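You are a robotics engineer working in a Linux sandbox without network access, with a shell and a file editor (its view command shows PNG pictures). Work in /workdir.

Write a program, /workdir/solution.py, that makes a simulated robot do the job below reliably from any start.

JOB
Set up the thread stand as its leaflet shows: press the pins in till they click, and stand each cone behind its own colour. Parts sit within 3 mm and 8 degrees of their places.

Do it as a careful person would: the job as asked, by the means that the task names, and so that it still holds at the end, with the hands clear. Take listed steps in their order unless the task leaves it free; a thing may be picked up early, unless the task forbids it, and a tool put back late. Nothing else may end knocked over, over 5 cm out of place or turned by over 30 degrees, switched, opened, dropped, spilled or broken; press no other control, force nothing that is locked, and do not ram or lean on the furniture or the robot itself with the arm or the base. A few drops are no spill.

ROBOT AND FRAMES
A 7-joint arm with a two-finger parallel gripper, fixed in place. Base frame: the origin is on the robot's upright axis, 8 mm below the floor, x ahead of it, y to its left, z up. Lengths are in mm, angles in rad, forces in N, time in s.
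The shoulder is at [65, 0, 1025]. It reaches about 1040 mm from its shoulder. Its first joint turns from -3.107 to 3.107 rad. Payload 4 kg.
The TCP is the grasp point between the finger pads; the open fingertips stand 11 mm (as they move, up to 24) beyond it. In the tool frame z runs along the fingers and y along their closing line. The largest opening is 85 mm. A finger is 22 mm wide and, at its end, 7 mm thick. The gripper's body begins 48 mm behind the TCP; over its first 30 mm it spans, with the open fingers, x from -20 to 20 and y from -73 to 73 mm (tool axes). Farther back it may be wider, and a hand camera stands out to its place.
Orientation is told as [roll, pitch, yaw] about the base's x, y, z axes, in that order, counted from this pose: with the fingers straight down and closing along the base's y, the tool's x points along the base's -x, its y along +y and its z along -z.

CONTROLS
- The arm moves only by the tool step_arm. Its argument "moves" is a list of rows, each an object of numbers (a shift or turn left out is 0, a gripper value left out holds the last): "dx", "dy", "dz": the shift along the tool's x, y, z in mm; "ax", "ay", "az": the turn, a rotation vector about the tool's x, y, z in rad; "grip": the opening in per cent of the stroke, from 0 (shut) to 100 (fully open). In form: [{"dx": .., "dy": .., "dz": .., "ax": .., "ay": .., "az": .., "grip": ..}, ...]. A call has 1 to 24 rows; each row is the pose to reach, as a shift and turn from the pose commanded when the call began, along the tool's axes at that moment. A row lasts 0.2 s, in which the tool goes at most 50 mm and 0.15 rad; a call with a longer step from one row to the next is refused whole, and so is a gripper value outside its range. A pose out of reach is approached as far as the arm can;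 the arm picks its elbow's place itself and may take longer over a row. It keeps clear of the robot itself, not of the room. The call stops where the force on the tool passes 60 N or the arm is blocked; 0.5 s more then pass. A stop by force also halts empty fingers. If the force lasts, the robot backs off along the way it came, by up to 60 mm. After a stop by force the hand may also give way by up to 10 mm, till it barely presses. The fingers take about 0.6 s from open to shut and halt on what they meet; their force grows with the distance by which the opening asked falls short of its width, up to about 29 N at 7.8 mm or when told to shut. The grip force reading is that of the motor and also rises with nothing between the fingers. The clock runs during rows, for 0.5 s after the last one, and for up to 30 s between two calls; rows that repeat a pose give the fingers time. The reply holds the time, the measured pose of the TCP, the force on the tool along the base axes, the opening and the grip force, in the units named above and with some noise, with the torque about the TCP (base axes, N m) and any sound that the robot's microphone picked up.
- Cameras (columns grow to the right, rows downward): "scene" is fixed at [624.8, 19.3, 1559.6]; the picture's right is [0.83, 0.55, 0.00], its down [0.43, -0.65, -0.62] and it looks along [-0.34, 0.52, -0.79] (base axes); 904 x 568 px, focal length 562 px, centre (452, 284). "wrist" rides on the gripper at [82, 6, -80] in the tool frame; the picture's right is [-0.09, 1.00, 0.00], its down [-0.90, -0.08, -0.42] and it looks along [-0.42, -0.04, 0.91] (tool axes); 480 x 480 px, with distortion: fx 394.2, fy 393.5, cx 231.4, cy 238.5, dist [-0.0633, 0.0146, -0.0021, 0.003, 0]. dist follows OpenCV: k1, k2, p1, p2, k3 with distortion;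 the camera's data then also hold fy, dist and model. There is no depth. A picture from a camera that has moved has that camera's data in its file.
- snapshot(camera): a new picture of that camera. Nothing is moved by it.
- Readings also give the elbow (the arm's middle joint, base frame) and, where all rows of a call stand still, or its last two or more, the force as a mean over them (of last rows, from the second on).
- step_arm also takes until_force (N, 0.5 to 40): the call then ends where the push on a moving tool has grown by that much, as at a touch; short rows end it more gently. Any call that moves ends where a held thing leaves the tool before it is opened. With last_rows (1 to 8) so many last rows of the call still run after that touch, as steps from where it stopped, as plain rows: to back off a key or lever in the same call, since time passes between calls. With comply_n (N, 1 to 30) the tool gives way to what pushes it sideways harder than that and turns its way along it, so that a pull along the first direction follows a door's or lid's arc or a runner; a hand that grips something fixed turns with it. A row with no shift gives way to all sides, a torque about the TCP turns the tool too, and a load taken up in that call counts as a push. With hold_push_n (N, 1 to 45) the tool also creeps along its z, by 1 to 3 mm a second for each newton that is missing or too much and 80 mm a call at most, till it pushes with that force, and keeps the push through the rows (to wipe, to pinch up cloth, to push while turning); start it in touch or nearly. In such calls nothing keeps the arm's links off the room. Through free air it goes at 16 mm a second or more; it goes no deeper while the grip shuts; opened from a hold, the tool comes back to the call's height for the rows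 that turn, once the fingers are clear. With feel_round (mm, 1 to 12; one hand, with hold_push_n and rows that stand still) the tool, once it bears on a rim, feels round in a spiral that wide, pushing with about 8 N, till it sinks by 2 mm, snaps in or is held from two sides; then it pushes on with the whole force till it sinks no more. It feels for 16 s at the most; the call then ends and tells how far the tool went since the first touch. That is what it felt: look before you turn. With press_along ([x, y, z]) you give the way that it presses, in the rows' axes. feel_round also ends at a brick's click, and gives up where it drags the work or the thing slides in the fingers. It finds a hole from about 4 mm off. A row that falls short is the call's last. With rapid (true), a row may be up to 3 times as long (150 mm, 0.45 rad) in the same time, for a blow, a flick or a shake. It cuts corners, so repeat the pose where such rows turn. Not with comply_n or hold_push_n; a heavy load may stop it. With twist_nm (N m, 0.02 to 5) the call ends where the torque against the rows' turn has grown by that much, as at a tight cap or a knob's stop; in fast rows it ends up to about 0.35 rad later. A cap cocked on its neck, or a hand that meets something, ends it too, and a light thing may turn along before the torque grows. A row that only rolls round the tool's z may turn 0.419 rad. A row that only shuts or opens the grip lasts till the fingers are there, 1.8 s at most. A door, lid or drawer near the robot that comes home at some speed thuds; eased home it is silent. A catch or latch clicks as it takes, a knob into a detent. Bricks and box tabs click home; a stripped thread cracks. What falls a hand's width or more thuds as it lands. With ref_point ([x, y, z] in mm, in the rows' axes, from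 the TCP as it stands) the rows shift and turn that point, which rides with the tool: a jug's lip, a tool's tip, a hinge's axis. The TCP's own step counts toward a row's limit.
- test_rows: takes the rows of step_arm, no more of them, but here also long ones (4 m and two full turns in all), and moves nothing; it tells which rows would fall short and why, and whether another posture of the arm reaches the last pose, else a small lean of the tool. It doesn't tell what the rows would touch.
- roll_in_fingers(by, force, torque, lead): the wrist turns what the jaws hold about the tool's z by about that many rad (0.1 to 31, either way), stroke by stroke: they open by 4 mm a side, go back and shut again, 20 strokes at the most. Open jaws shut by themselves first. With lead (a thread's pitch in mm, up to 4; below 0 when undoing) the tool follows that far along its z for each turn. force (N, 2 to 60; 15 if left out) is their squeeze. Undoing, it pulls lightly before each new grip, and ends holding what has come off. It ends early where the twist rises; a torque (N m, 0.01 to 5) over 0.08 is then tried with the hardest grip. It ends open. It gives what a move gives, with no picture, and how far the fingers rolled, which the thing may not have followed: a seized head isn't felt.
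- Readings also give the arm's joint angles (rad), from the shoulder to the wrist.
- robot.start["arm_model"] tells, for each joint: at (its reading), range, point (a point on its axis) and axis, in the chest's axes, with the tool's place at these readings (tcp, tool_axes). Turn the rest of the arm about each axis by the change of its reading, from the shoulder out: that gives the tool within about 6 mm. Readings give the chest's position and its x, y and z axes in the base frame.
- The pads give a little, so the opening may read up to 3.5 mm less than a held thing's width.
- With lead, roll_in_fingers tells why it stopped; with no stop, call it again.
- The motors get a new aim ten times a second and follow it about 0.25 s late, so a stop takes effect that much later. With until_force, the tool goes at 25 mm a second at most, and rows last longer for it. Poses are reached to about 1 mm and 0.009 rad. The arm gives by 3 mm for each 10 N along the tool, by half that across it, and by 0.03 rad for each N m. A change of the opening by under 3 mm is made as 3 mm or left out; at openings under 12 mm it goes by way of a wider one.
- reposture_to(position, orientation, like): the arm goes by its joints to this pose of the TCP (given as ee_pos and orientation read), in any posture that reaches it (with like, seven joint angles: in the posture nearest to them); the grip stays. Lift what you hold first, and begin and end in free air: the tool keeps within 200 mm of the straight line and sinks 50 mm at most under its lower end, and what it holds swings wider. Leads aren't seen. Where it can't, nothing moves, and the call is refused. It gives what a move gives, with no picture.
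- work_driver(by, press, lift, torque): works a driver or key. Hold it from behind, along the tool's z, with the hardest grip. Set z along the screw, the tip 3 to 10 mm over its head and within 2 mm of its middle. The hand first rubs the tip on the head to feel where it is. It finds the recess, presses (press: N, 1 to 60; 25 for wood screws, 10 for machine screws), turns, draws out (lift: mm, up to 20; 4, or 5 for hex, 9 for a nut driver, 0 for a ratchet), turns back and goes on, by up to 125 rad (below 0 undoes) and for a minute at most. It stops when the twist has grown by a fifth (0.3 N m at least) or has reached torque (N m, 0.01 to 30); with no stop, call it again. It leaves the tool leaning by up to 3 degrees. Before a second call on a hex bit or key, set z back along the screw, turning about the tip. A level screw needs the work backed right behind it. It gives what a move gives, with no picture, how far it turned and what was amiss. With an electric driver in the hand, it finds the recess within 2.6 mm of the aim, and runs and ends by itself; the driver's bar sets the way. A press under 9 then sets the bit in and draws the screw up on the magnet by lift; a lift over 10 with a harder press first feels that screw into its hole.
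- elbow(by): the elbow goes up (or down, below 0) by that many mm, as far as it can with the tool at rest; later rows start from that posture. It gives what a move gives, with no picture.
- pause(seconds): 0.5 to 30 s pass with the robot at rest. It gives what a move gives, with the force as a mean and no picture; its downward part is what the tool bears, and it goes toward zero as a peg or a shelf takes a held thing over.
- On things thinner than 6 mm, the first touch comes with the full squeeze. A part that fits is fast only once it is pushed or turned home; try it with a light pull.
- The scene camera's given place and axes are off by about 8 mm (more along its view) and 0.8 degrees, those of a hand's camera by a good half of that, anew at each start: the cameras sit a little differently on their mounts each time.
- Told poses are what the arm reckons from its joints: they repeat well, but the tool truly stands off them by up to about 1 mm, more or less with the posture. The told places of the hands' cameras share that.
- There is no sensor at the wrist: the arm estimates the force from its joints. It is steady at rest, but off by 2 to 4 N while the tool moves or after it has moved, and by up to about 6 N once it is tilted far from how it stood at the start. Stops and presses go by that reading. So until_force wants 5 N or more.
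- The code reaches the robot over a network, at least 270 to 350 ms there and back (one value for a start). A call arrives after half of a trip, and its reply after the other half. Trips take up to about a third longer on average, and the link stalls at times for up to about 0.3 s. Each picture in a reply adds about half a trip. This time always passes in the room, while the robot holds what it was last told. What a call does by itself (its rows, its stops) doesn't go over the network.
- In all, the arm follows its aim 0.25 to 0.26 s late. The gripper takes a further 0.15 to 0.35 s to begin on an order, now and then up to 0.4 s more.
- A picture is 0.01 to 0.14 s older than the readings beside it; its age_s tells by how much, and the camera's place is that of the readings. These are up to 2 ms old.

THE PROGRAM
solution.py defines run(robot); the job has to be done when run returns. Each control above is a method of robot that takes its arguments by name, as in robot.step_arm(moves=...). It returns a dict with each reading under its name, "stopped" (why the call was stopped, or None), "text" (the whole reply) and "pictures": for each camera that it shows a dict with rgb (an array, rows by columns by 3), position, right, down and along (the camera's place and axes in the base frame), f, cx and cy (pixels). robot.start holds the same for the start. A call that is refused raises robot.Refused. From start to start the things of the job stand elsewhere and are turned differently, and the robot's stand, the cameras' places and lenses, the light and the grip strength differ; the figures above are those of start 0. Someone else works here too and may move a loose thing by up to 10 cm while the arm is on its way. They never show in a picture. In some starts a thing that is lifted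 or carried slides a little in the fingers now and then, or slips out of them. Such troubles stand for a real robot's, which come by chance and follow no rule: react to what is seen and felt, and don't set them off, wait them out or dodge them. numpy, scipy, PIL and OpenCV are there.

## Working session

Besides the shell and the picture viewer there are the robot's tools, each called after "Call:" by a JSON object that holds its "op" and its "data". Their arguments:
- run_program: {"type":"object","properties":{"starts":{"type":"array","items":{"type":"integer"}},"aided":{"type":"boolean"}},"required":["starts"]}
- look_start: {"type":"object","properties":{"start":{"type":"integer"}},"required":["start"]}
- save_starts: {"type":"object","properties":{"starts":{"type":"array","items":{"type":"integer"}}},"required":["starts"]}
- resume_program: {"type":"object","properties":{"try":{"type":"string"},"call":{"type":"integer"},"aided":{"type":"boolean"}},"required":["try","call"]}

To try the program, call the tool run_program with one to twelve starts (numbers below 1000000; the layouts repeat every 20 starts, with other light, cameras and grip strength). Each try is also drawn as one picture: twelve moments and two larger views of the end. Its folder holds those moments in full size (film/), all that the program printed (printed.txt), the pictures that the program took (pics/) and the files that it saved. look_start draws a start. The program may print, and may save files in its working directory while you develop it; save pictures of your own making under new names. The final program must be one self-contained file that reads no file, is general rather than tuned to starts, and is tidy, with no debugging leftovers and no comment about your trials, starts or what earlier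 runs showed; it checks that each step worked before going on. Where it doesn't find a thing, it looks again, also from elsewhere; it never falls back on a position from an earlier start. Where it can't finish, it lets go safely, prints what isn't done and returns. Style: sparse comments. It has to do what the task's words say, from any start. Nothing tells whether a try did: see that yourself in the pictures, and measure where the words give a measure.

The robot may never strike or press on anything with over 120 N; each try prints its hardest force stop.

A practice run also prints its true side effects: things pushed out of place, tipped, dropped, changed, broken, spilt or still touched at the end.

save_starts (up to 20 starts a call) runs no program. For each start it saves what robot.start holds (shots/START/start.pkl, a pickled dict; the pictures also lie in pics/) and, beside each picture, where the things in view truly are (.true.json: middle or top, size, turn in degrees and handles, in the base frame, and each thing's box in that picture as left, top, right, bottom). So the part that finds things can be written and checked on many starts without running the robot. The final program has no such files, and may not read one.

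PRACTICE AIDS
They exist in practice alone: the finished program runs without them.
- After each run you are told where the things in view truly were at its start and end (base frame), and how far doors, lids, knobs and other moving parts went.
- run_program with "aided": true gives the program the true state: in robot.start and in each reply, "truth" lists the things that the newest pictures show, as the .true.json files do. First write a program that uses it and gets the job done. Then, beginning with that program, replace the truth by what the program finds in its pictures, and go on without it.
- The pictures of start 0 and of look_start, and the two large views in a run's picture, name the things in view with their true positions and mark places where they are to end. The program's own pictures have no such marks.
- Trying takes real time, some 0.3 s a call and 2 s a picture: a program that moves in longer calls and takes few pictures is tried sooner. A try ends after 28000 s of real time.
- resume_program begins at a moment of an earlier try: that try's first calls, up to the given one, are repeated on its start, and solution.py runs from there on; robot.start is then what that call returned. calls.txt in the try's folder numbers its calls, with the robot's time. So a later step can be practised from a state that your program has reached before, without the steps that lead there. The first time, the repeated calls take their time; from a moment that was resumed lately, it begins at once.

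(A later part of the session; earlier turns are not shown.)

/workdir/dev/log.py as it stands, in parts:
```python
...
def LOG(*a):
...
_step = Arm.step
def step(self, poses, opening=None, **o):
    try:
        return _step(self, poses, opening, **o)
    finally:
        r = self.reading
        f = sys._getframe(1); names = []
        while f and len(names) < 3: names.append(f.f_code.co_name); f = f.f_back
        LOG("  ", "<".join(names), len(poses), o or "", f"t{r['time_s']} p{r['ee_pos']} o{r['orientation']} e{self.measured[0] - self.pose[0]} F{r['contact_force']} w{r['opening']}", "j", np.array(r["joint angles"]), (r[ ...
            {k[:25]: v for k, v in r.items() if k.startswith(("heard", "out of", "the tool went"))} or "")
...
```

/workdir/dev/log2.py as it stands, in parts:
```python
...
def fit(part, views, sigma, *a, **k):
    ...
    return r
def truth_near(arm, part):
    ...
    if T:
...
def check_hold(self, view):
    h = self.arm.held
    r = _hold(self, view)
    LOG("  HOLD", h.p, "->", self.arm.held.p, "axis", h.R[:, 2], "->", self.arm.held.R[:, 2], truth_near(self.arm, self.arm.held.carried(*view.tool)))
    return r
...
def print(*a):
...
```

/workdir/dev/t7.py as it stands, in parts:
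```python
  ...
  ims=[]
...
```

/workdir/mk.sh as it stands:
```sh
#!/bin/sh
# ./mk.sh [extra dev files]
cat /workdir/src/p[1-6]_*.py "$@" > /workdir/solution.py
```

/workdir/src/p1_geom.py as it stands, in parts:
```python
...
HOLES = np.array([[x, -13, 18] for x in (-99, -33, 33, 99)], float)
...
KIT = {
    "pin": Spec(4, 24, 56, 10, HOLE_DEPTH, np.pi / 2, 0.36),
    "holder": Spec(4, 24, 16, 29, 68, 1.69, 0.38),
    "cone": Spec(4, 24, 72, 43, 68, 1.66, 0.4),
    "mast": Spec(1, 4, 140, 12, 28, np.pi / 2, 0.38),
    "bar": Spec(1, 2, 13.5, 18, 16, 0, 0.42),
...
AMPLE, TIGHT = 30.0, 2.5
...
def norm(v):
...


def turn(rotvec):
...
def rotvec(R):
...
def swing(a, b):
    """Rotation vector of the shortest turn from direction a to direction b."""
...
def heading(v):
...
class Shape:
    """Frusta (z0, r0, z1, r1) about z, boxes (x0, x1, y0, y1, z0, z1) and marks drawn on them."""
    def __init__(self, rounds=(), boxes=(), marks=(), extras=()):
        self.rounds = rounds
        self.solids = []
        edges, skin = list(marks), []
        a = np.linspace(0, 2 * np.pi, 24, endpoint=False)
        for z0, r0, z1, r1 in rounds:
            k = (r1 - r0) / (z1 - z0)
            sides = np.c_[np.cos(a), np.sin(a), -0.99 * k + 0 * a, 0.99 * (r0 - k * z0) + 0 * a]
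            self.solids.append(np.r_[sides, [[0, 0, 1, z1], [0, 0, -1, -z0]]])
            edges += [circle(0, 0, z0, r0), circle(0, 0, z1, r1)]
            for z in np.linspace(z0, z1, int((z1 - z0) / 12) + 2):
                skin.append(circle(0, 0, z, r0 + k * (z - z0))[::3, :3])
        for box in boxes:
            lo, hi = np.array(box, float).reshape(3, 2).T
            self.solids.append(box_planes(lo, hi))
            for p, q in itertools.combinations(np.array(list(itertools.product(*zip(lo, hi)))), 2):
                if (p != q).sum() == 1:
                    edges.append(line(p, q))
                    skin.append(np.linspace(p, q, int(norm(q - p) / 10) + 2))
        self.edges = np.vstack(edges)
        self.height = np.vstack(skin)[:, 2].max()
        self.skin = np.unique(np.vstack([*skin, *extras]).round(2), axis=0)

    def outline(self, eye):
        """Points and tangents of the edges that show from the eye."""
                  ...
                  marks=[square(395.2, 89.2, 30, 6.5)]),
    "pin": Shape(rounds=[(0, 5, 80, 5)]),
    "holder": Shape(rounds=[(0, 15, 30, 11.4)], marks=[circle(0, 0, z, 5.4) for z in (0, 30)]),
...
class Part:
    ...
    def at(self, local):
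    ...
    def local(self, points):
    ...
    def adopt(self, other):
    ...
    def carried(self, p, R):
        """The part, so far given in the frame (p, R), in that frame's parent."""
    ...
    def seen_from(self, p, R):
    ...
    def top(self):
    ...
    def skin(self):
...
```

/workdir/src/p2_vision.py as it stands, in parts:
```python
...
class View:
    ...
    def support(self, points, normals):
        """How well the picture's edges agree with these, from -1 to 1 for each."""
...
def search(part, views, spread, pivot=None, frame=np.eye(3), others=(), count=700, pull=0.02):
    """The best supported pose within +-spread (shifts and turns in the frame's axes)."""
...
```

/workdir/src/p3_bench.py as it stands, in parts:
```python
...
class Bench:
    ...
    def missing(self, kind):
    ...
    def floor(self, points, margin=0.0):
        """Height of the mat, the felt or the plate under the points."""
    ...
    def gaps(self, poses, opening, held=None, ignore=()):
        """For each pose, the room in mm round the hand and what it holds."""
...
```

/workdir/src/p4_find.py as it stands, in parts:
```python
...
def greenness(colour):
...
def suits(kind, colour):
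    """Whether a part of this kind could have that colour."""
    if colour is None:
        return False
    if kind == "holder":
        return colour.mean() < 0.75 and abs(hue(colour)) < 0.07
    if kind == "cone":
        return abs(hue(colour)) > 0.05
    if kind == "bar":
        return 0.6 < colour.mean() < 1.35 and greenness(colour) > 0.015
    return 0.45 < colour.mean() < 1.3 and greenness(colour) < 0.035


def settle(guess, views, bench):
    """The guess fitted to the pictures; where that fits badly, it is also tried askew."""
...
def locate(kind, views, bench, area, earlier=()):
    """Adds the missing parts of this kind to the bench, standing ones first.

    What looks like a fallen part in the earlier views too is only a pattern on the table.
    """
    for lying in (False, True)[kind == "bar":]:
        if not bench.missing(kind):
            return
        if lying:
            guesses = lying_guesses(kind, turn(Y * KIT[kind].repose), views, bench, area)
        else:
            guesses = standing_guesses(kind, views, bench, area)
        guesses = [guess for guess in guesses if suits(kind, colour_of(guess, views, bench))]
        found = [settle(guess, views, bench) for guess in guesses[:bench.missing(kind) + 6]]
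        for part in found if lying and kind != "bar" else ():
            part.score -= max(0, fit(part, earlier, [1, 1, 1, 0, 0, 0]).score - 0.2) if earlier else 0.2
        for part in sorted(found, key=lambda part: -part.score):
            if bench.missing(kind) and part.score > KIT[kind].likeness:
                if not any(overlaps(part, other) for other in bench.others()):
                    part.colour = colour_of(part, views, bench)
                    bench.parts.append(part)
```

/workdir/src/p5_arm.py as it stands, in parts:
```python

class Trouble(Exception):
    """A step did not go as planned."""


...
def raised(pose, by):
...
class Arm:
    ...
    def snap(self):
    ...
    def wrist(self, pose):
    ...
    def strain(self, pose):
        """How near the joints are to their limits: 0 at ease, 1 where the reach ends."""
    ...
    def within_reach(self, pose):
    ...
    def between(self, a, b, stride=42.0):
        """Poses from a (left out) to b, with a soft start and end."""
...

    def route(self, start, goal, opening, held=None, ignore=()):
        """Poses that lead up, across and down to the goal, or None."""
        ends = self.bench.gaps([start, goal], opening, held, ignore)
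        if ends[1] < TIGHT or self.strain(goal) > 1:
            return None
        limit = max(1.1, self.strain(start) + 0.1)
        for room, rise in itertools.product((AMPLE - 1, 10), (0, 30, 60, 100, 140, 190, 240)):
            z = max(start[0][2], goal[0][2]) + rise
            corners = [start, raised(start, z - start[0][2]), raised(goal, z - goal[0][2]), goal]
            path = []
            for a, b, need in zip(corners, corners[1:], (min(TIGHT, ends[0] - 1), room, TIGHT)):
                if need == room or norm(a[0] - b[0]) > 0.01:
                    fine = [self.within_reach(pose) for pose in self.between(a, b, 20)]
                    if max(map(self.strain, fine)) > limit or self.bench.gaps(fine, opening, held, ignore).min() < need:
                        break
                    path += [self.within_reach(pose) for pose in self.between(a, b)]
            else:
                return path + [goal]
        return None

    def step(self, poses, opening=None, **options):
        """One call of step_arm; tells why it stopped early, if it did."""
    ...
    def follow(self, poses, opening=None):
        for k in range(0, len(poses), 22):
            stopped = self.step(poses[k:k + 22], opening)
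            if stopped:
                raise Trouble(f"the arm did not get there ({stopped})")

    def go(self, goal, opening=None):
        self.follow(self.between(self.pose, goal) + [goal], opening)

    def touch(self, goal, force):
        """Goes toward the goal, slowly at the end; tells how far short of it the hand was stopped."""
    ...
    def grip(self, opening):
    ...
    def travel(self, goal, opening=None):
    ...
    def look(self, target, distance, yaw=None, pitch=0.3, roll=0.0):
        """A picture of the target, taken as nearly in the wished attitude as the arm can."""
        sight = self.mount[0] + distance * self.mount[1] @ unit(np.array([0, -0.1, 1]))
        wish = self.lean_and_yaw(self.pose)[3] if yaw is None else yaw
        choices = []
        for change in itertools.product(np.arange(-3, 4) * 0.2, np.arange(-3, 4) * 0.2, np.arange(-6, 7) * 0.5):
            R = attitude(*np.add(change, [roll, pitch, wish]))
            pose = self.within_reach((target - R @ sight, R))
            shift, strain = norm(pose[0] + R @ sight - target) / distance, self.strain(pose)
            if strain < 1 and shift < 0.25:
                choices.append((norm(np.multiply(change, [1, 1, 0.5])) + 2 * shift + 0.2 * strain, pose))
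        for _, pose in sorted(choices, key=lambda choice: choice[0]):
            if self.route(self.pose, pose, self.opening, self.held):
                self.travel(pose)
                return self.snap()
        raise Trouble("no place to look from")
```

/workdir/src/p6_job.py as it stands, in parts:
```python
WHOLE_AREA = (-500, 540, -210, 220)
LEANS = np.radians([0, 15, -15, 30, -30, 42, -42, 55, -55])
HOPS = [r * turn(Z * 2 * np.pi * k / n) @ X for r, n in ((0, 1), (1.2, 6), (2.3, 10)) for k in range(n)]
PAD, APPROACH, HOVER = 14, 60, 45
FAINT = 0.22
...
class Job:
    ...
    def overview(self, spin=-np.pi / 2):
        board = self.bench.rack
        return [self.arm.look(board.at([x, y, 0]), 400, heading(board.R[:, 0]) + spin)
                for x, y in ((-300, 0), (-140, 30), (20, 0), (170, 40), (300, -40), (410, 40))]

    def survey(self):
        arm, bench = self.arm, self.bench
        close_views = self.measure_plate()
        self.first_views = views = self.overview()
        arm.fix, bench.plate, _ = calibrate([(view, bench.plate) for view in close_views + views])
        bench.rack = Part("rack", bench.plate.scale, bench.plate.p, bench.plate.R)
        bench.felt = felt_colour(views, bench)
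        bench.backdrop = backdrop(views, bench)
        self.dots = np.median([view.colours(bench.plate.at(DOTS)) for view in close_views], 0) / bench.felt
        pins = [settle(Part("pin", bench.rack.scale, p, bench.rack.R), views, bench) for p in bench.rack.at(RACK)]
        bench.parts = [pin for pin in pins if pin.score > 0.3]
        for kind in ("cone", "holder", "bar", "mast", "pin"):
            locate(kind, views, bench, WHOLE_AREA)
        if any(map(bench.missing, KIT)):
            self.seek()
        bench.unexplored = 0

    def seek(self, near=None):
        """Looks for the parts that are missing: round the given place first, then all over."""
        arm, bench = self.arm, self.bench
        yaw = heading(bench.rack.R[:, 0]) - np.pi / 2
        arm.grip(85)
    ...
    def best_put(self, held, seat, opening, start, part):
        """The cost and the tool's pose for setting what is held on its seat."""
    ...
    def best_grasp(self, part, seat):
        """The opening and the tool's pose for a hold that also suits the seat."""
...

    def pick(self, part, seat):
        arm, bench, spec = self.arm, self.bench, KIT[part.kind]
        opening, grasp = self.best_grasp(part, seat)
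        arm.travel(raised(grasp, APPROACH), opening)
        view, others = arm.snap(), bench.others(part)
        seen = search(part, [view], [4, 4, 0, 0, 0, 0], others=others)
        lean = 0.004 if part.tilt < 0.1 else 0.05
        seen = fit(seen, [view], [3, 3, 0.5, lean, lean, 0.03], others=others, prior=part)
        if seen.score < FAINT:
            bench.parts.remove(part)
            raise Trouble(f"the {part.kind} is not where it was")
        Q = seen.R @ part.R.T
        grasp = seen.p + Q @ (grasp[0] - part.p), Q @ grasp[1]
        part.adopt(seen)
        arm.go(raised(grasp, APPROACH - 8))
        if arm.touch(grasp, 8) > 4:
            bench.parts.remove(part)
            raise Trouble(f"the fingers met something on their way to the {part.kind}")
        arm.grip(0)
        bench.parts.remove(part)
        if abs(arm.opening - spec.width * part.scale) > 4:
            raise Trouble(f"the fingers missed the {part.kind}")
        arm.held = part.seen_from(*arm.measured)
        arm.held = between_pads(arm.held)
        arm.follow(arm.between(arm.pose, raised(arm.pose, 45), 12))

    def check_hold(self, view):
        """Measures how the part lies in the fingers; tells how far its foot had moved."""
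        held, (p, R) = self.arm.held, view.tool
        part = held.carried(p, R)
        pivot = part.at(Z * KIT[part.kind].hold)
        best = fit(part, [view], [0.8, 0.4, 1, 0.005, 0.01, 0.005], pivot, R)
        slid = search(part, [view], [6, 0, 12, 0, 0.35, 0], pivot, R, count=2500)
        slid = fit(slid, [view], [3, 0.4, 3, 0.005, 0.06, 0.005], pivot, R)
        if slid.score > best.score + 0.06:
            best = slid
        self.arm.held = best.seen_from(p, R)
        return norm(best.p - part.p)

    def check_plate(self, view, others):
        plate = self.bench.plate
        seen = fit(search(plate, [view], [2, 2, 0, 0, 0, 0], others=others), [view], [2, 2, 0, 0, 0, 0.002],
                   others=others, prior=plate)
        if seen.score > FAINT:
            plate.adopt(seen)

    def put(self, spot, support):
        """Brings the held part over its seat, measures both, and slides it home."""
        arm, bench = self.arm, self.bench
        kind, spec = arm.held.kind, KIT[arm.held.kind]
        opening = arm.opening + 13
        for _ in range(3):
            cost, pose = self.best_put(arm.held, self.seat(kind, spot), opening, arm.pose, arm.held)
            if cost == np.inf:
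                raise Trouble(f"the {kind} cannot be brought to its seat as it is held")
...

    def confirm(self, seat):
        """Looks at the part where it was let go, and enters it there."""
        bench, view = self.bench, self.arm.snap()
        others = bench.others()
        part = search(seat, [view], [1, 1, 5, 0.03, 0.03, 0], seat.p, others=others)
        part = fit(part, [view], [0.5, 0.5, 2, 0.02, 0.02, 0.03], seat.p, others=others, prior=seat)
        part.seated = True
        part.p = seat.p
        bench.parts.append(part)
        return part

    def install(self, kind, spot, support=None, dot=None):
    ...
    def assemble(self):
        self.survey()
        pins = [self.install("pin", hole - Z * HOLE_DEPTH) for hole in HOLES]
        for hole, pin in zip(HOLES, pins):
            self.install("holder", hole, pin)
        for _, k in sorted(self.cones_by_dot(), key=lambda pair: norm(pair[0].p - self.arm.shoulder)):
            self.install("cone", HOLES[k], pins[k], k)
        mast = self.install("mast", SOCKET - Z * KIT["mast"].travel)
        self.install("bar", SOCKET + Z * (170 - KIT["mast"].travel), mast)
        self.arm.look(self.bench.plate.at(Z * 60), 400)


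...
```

View /workdir/tmp/a.png

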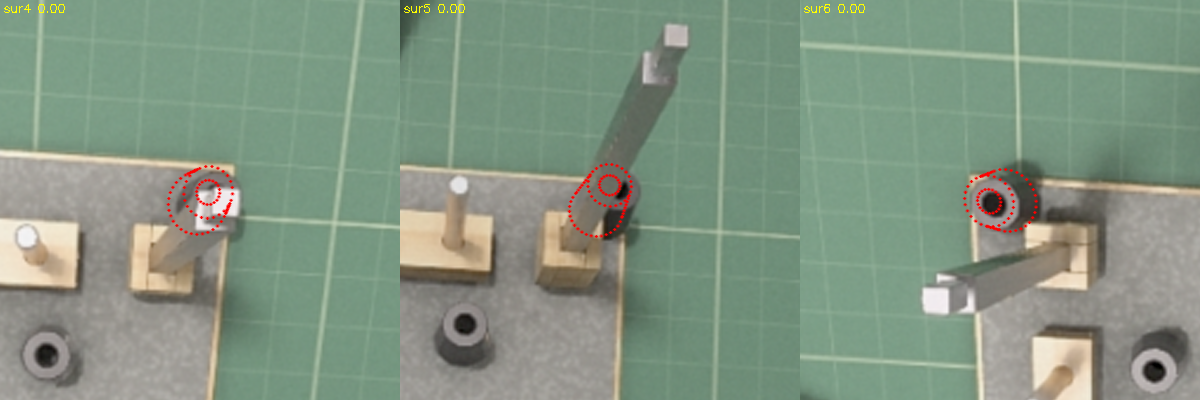

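```bash
cd /workdir
python - <<'E'
import re
def sub(f,a,b,n=1):
    s=open(f).read(); assert s.count(a)>=1,(f,a); open(f,'w').write(s.replace(a,b,n))
sub('src/p1_geom.py','"pin": Shape(rounds=[(0, 5, 80, 5)]),','"pin": Shape(rounds=[(1, 5, 79, 5)], extras=[(0, 0, 0), (0, 0, 80)]),')
sub('src/p1_geom.py','''        self.height = np.vstack(skin)[:, 2].max()
        self.skin = np.unique(np.vstack([*skin, *extras]).round(2), axis=0)
''','''        self.skin = np.unique(np.vstack([*skin, *extras]).round(2), axis=0)
        self.height = self.skin[:, 2].max()
''')
sub('src/p4_find.py','return 0.6 < colour.mean() < 1.35 and greenness(colour) > 0.015','return colour.mean() > 0.6 and greenness(colour) > 0.015')
sub('src/p4_find.py','return 0.45 < colour.mean() < 1.3 and greenness(colour) < 0.035','return colour.mean() > 0.4 and greenness(colour) < 0.035')
sub('src/p4_find.py','''            if bench.missing(kind) and part.score > KIT[kind].likeness:
                if not any''','''            sunk = (bench.floor(part.skin, -3) - part.skin[:, 2]).max()
            if bench.missing(kind) and part.score > KIT[kind].likeness and sunk < 5:
                if not any''')
sub('src/p5_arm.py','''                raise Trouble(f"the arm did not get there ({stopped})")
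''','''                raise Trouble(f"the arm did not get there ({stopped})")
        # Only a share of the error that is left repeats in the next move.
        (p, R), (q, Q) = self.pose, self.measured
        self.pose = p + 0.3 * (q - p), turn(0.3 * rotvec(Q @ R.T)) @ R
''')
f='src/p6_job.py'
sub(f,'LEANS = np.radians([0, 15, -15, 30, -30, 42, -42, 55, -55])','LEANS = np.radians([0, 8, -8, 15, -15, 22, -22, 30, -30, 42, -42, 55, -55, 66, -66])')
sub(f,'((0, 1), (1.2, 6), (2.3, 10))','((0, 2), (0.9, 5), (1.8, 8))')
sub(f,'''        return [self.arm.look(board.at([x, y, 0]), 400, heading(board.R[:, 0]) + spin)
                for x, y in ((-300, 0), (-140, 30), (20, 0), (170, 40), (300, -40), (410, 40))]
''','''        yaw = heading(board.R[:, 0])
        views = [self.arm.look(board.at([x, y, 0]), 400, yaw + spin)
                 for x, y in ((-300, 0), (-140, 30), (20, 0), (170, 40), (300, -40), (410, 40))]
        return views + [self.arm.look(board.at([370, 70, 0]), 400, yaw - np.pi, pitch=0.2)]
''')
sub(f,'''            self.seek()
        bench.unexplored = 0
''','''            self.seek()
        for part in list(bench.parts):
            bench.parts.remove(part)
            part.adopt(max(part, settle(part, views, bench), key=lambda find: find.score))
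            bench.parts.append(part)
        bench.unexplored = 0
''')
s=open(f).read()
a=s.index('    def pick(self'); b=s.index('        arm.go(raised(grasp, APPROACH - 8))')
s=s[:a]+'''    def recheck(self, part, view):
        """The loose part as it shows from close by."""
        others = self.bench.others(part)
        rise, lean = (0.5, 0.004) if part.tilt < 0.1 else (1.0, 0.05)
        seen = search(part, [view], [6, 6, 0, 0, 0, 0], others=others)
        seen = fit(seen, [view], [3, 3, rise, lean, lean, 0.03], others=others, prior=part)
        if seen.score < FAINT:
            self.bench.parts.remove(part)
            raise Trouble(f"the {part.kind} is not where it was")
        return seen

    def pick(self, part, seat):
        arm, bench, spec = self.arm, self.bench, KIT[part.kind]
        for _ in range(3):
            opening, grasp = self.best_grasp(part, seat)
            arm.travel(raised(grasp, APPROACH), opening)
            seen = self.recheck(part, arm.snap())
            shift, Q = norm(seen.middle - part.middle), seen.R @ part.R.T
            grasp = seen.p + Q @ (grasp[0] - part.p), Q @ grasp[1]
            part.adopt(seen)
            if shift < 2.5:
                break
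'''+s[b:]
a=s.index('    def check_hold(self'); b=s.index('    def check_plate')
s=s[:a]+'''    def check_hold(self, view):
        """The held part as it shows; where it has slid in the fingers, that is noted."""
        held, (p, R) = self.arm.held, view.tool
        part = held.carried(p, R)
        pivot = part.at(Z * KIT[part.kind].hold)
        kept = fit(part, [view], [0.8, 0.4, 0.5, 0.005, 0.01, 0.005], pivot, R)
        slid = search(part, [view], [6, 0, 12, 0, 0.35, 0], pivot, R, count=2500)
        slid = fit(slid, [view], [1, 0.4, 5, 0.005, 0.08, 0.005], pivot, R, prior=part)
        if slid.score < kept.score + 0.06:
            return kept
        self.arm.held = slid.seen_from(p, R)
        return slid

'''+s[b:]
a=s.index('    def put(self'); b=s.index('    def confirm(self')
s=s[:a]+'''    def line_up(self, spot, support):
        """Holds the part over its seat and measures both; gives the poses at the mouth and at home."""
        arm, bench = self.arm, self.bench
        kind, spec = arm.held.kind, KIT[arm.held.kind]
        for _ in range(3):
            planned = arm.held
            cost, pose = self.best_put(planned, self.seat(kind, spot), arm.opening + PLAY, arm.pose, planned)
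            if cost == np.inf:
                raise Trouble(f"the {kind} cannot be brought to its seat as it is held")
            hover = raised(pose, spec.travel + HOVER)
            if kind in ("mast", "bar") or kind == "holder" and planned.R[0, 2] > 0.2:
                hover = min([(hover[0] + d * hover[1][:, 1], hover[1]) for d in (22, -22)], key=arm.strain)
            arm.travel(hover)
            view = arm.snap()
            load = self.check_hold(view)
            held = load.seen_from(*view.tool)
            if norm(held.p - planned.p) < 5:
                break
        self.check_plate(view, bench.parts + [load])
        seat = self.seat(kind, spot)
        mouth = seat.at(Z * spec.travel)
        if support:
            others = bench.others(support) + [load]
            seen = search(support, [view], [0, 0, 0, 0.04, 0.04, 0], support.p, others=others)
            seen = fit(seen, [view], [0.5, 0.5, 0.15, 0.03, 0.03, 0.01], support.p, others=others, prior=support)
            mouth = seen.top if seen.score > FAINT else support.top
        R = pose[1] @ turn(swing(held.R[:, 2], planned.R[:, 2]))
        return [(foot - R @ held.p, R) for foot in (mouth, seat.p)]

    def put(self, spot, support):
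        arm = self.arm
        if arm.held.kind == "pin":
            self.press_in(spot)
        else:
            self.slide_on(spot, support)
        seat = self.seat(arm.held.kind, spot)
        seat.colour, arm.held = arm.held.colour, None
        arm.grip(arm.opening + PLAY)
        arm.follow(arm.between(arm.pose, raised(arm.pose, APPROACH + 15), 20))
        return seat

    def press_in(self, spot):
        arm = self.arm
        entry, _ = self.line_up(spot, None)
        arm.go(raised(entry, 20))
        arm.go(raised(entry, 4))
        arm.clicked = False
        arm.step([arm.pose], hold_push_n=30, feel_round=4, press_along=(-arm.pose[1][2]).tolist())
        if not arm.clicked and arm.pose[0][2] > entry[0][2] - 5:
            raise Trouble("the pin did not find its hole")

    def slide_on(self, spot, support):
        """Tries the mouth at the aim, then round it; a miss shifts things, so it looks anew each time."""
        arm = self.arm
        for offset in HOPS:
            (entry, R), (home, _) = self.line_up(spot, support)
            arm.go((entry + offset + 20 * Z, R))
            arm.go((entry + offset + 5 * Z, R))
            if arm.touch((entry + offset - 8 * Z, R), 6) < 3:
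                if any(arm.touch((home + offset / 2 - 4 * Z, R), force) < 6.5 for force in (8, 12, 18)):
                    return
            arm.go((entry + offset + 15 * Z, R))
        raise Trouble(f"the {arm.held.kind} did not go onto its seat")

'''+s[b:]
s=s.replace('PAD, APPROACH, HOVER = 14, 60, 45','PAD, PLAY, APPROACH, HOVER = 14, 13, 60, 45').replace('self.install("cone", HOLES[k], pins[k], k)','self.install("cone", HOLES[k], dot=k)')
open(f,'w').write(s)
sub('dev/log2.py','''    LOG("  HOLD", h.p, "->", self.arm.held.p, "axis", h.R[:, 2], "->", self.arm.held.R[:, 2], truth_near(self.arm, self.arm.held.carried(*view.tool)))''',
'''    g = r.seen_from(*view.tool)
    LOG("  HOLD", "SLID" * (h is not self.arm.held), h.p, "->", g.p, "axis", h.R[:, 2], "->", g.R[:, 2], truth_near(self.arm, r))''')
E
cd dev; (OMP_NUM_THREADS=1 python t6.py 2 4 5 6 7 11 > ../tmp/o1.txt 2>&1 &  OMP_NUM_THREADS=1 python t6.py 14 15 16 17 18 19 > ../tmp/o2.txt 2>&1; wait); cut -c1-260 ../tmp/o1.txt ../tmp/o2.txt; OMP_NUM_THREADS=1 python t9.py 3 11
```

```text
2 leaflet 1098 [255 250 245 240 240 240 240 240 240 250 250]
   14 p 0.52 d0.7 z-0 | c 0.62 d0.6 z0 | h 0.67 d0.7 z-0 | b 0.63 d0.4 z5 y-0 | m 0.61 d0.9 z0 y1 23s
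4 leaflet 1098 [285 285 285 285 275 255 240 240 240 290 295]
   14 p 0.46 d1.0 z-1 | c 0.60 d1.6 z-1 | h 0.65 d0.6 z0 T18/23 | b 0.60 d0.9 z4 T1/0 y-1 | m 0.57 d1.2 z0 y1 23s
5 leaflet 1098 [280 280 280 275 195 195 195 195 195 200 300]
   14 p 0.48 d1.6 z1 | c 0.61 d1.5 z0 | h 0.74 d1.8 z1 | b 0.62 d2.2 z6 T2/0 y-1 | m 0.59 d2.0 z0 y2 25s
6 leaflet 1098 [255 255 240 240 240 250 265 280 280 280 290]
   14 p 0.50 d0.6 z-0 | c 0.62 d0.2 z-0 | h 0.75 d0.9 z0 | b 0.62 d1.2 z6 y-1 | m 0.69 d1.1 z-1 y1 21s
7 leaflet 1098 [235 185 185 185 190 195 195 260 260 270 280]
   14 p 0.43 d0.2 z0 | c 0.58 d0.9 z0 | h 0.68 d0.5 z1 | b 0.69 d1.1 z5 T2/0 y-0 | m 0.60 d0.7 z0 y1 21s
11 leaflet 1098 [260 260 265 275 250 225 210 210 230 310 320]
   14 p 0.38 d0.9 z-0 | c 0.58 d0.8 z-0 | h 0.62 d0.8 z-1 T23/25 | b 0.55 d0.2 z5 T2/0 y0 | m 0.49 d0.6 z-0 y1 22s
14 leaflet 1098 [255 255 255 265 265 275 285 285 285 295 305]
   14 p 0.45 d0.2 z-1 | c 0.58 d0.8 z-1 | h 0.66 d0.3 z-0 T17/23 | b 0.69 d0.3 z4 T2/0 y-1 | m 0.65 d0.8 z-1 y0 25s
15 leaflet 1098 [255 250 250 250 245 235 225 225 225 260 260]
   14 p 0.49 d0.7 z0 | c 0.62 d0.3 z1 | h 0.68 d1.0 z0 T17/18 | b 0.71 d0.6 z6 T1/0 y-0 | m 0.63 d0.2 z1 y1 21s
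16 leaflet 1098 [265 255 250 250 240 215 215 215 260 260 260]
   14 p 0.50 d1.4 z-1 | c 0.58 d2.0 z-1 | h 0.66 d1.8 z0 | b 0.64 d1.1 z5 y0 | m 0.59 d1.0 z0 y2 23s
17 leaflet 1098 [260 260 260 220 220 220 230 245 260 275 285]
   14 p 0.43 d0.9 z0 | c 0.60 d1.6 z-0 | h 0.67 d1.0 z-0 | b 0.58 d1.3 z6 y-0 | m 0.57 d1.1 z0 y1 22s
18 leaflet 1098 [270 270 270 245 240 235 235 235 235 285 285]
   14 p 0.48 d0.5 z-0 | c 0.62 d0.8 z-0 | h 0.76 d0.2 z-0 | b 0.64 d0.5 z5 y-0 | m 0.66 d0.7 z-1 y0 22s
19 leaflet 1098 [320 285 195 190 190 190 190 190 320 315 315]
   14 p 0.52 d0.4 z-1 | c 0.64 d0.9 z-0 | h 0.77 d0.2 z0 | b 0.65 d0.2 z5 T3/0 y0 | m 0.66 d0.3 z-1 y2 20s
3 p L0 g17/30 r18/14 | p L0 g18/22 r12/13 | p L0 g18/28 r11/10 | p L-8 g12/24 r14/10 | h L-0 g15/9 r10/13 | h L-8 g15/9 r12/11 | h L0 g10/13 r20/15 | h L-22 g8/14 r25/None | c L-0 g30/24 r15/11 | c L15 g30/23 r15/14 | c L15 g30/23 r12/17 | c L22 g30/19 r17/14 | m L-0 g30/30 r18/15 | b L-8 g14/11 r19/18 6s
11 p L-0 g16/30 r18/13 | p L-0 g18/26 r11/13 | p L0 g17/21 r11/10 | p L8 g15/27 r16/12 | h L-8 g17/10 r14/13 | h L8 g15/12 r24/22 | h L0 g24/9 r14/13 | h L22 g10/12 r15/18 | c L-0 g20/23 r14/11 | c L8 g30/22 r8/13 | c L8 g17/22 r12/17 | c L15 g30/18 r13/13 | m L-0 g30/30 r18/15 | b L8 g13/11 r19/18 5s
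```

```bash
cd /workdir/dev && cat > u6.py <<'E'
from u4 import *
b=bench(3)
class Rb: pass
r=Rb(); r.start=pickle.load(open(f'/workdir/shots/3/start.pkl','rb')); j=Job(r); j.bench=j.arm.bench=b; A=j.arm
b.parts=b.parts[4:]
part=max((p for p in b.parts if p.kind=='holder'),key=lambda p:b.rack.local(p.p)[0])
op,g=j.best_grasp(part,j.seat('holder',HOLES[3])); held=part.seen_from(*g); b.parts.remove(part)
for h in range(0,330,30):
    q=A.within_reach(raised(g,h)); print(h,q[0]-g[0],'%.2f'%A.strain(q),b.gaps([q],29,held),norm(A.wrist(q)))
print(r.start['arm_model']['range'])
E
OMP_NUM_THREADS=1 python u6.py
```

```text
0 [0. 0. 0.] 0.73 [-0.11] 702.4147646188594
30 [ 0.  0. 30.] 0.76 [4.12] 705.061121410769
60 [ 0.  0. 60.] 0.82 [11.82] 708.9681715672818
90 [ 0.  0. 90.] 0.89 [11.46] 714.115222961882
120 [  0.   0. 120.] 0.98 [11.48] 720.4757005176108
150 [ -6.34   2.32 148.1 ] 0.99 [6.42] 721.0
180 [-14.03   5.13 175.16] 0.99 [2.88] 721.0
210 [-22.48   8.22 201.22] 1.08 [18.28] 721.0000000000001
240 [-31.59  11.56 226.22] 1.22 [30.] 721.0
270 [-41.26  15.1  250.12] 1.35 [30.] 721.0
300 [-51.4  18.8 272.9] 1.47 [30.] 721.0000000000001
[[-3.05433, 3.05433], [-2.19911, 2.19911], [-3.05433, 3.05433], [0.03491, 2.53073], [-3.05433, 3.05433], [-2.04204, 2.04204], [-3.05433, 3.05433]]
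```

```bash
cd /workdir && cat > tmp/ed.py <<'E'
def sub(f,a,b,n=1):
    f='/workdir/'+f; s=open(f).read(); assert s.count(a)>=1,(f,a); open(f,'w').write(s.replace(a,b,n))
def span(f,a,b,new):
    f='/workdir/'+f; s=open(f).read(); i=s.index(a); j=s.index(b,i) if b else len(s); open(f,'w').write(s[:i]+new+s[j:])
E
python - <<'E'
import sys; sys.path.insert(0,'/workdir/tmp')
from ed import *
span('src/p5_arm.py','    def route(self','    def step(self','''    def arch(self, start, goal, opening, held):
        """Poses that lead up, across and down to the goal, or None; slow where room is scarce."""
        ends = self.bench.gaps([start, goal], opening, held)
        limit = max(1.1, self.strain(start) + 0.1)
        for (room, stride), rise in itertools.product(((AMPLE - 1, 42), (12, 25), (6, 12)), RISES):
            z = max(start[0][2], goal[0][2]) + rise
            corners = [start, raised(start, z - start[0][2]), raised(goal, z - goal[0][2]), goal]
            path = []
            for a, b, need in zip(corners, corners[1:], (min(TIGHT, ends[0] - 1), room, TIGHT)):
                if need == room or norm(a[0] - b[0]) > 0.01:
                    fine = [self.within_reach(pose) for pose in self.between(a, b, stride / 2)]
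                    if max(map(self.strain, fine)) > limit or self.bench.gaps(fine, opening, held).min() < need:
                        break
                    path += [self.within_reach(pose) for pose in self.between(a, b, stride)]
            else:
                return path + [goal]
        return None

    def free(self, pose, opening, held):
        return self.strain(pose) <= 1 and self.bench.gaps([pose], opening, held)[0] >= TIGHT

    def route(self, start, goal, opening, held=None):
        """One arch to the goal, else two by way of a place beside either end, else None."""
        if not self.free(goal, opening, held):
            return None
        path = self.arch(start, goal, opening, held)
        for (p, R), k in itertools.product((start, goal), range(8)):
            via = self.within_reach((p + turn(Z * k * np.pi / 4) @ [110, 0, 20], R))
            if not path and self.free(via, opening, held):
                first = self.arch(start, via, opening, held)
                second = first and self.arch(via, goal, opening, held)
                path = second and first + second
        return path

''')
sub('src/p5_arm.py','''class Trouble(''','''RISES = (0, 30, 60, 100, 140, 190, 240)


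class Trouble(''')
sub('src/p5_arm.py','''        for _, pose in sorted(choices, key=lambda choice: choice[0]):
            if self.route(''','''        choices.sort(key=lambda choice: choice[0])
        for pose in itertools.islice((pose for _, pose in choices if self.free(pose, self.opening, self.held)), 12):
            if self.route(''')
E
cd dev;  OMP_NUM_THREADS=1 python t9.py 3; cd ..; ./mk.sh dev/log.py dev/log2.py
```

```text
3 p L0 g17/30 r18/14 | p L0 g18/22 r12/13 | p L0 g18/28 r11/10 | p L-8 g12/24 r14/10 | h L-0 g15/9 r10/13 | h L-8 g15/9 r12/11 | h L0 g10/13 r20/15 | h L-22 g8/14 r32/33 | c L-0 g30/24 r15/11 | c L15 g30/23 r15/14 | c L15 g30/23 r12/17 | c L22 g30/19 r17/14 | m L-0 g30/30 r18/15 | b L-8 g14/11 r19/18 7s
```

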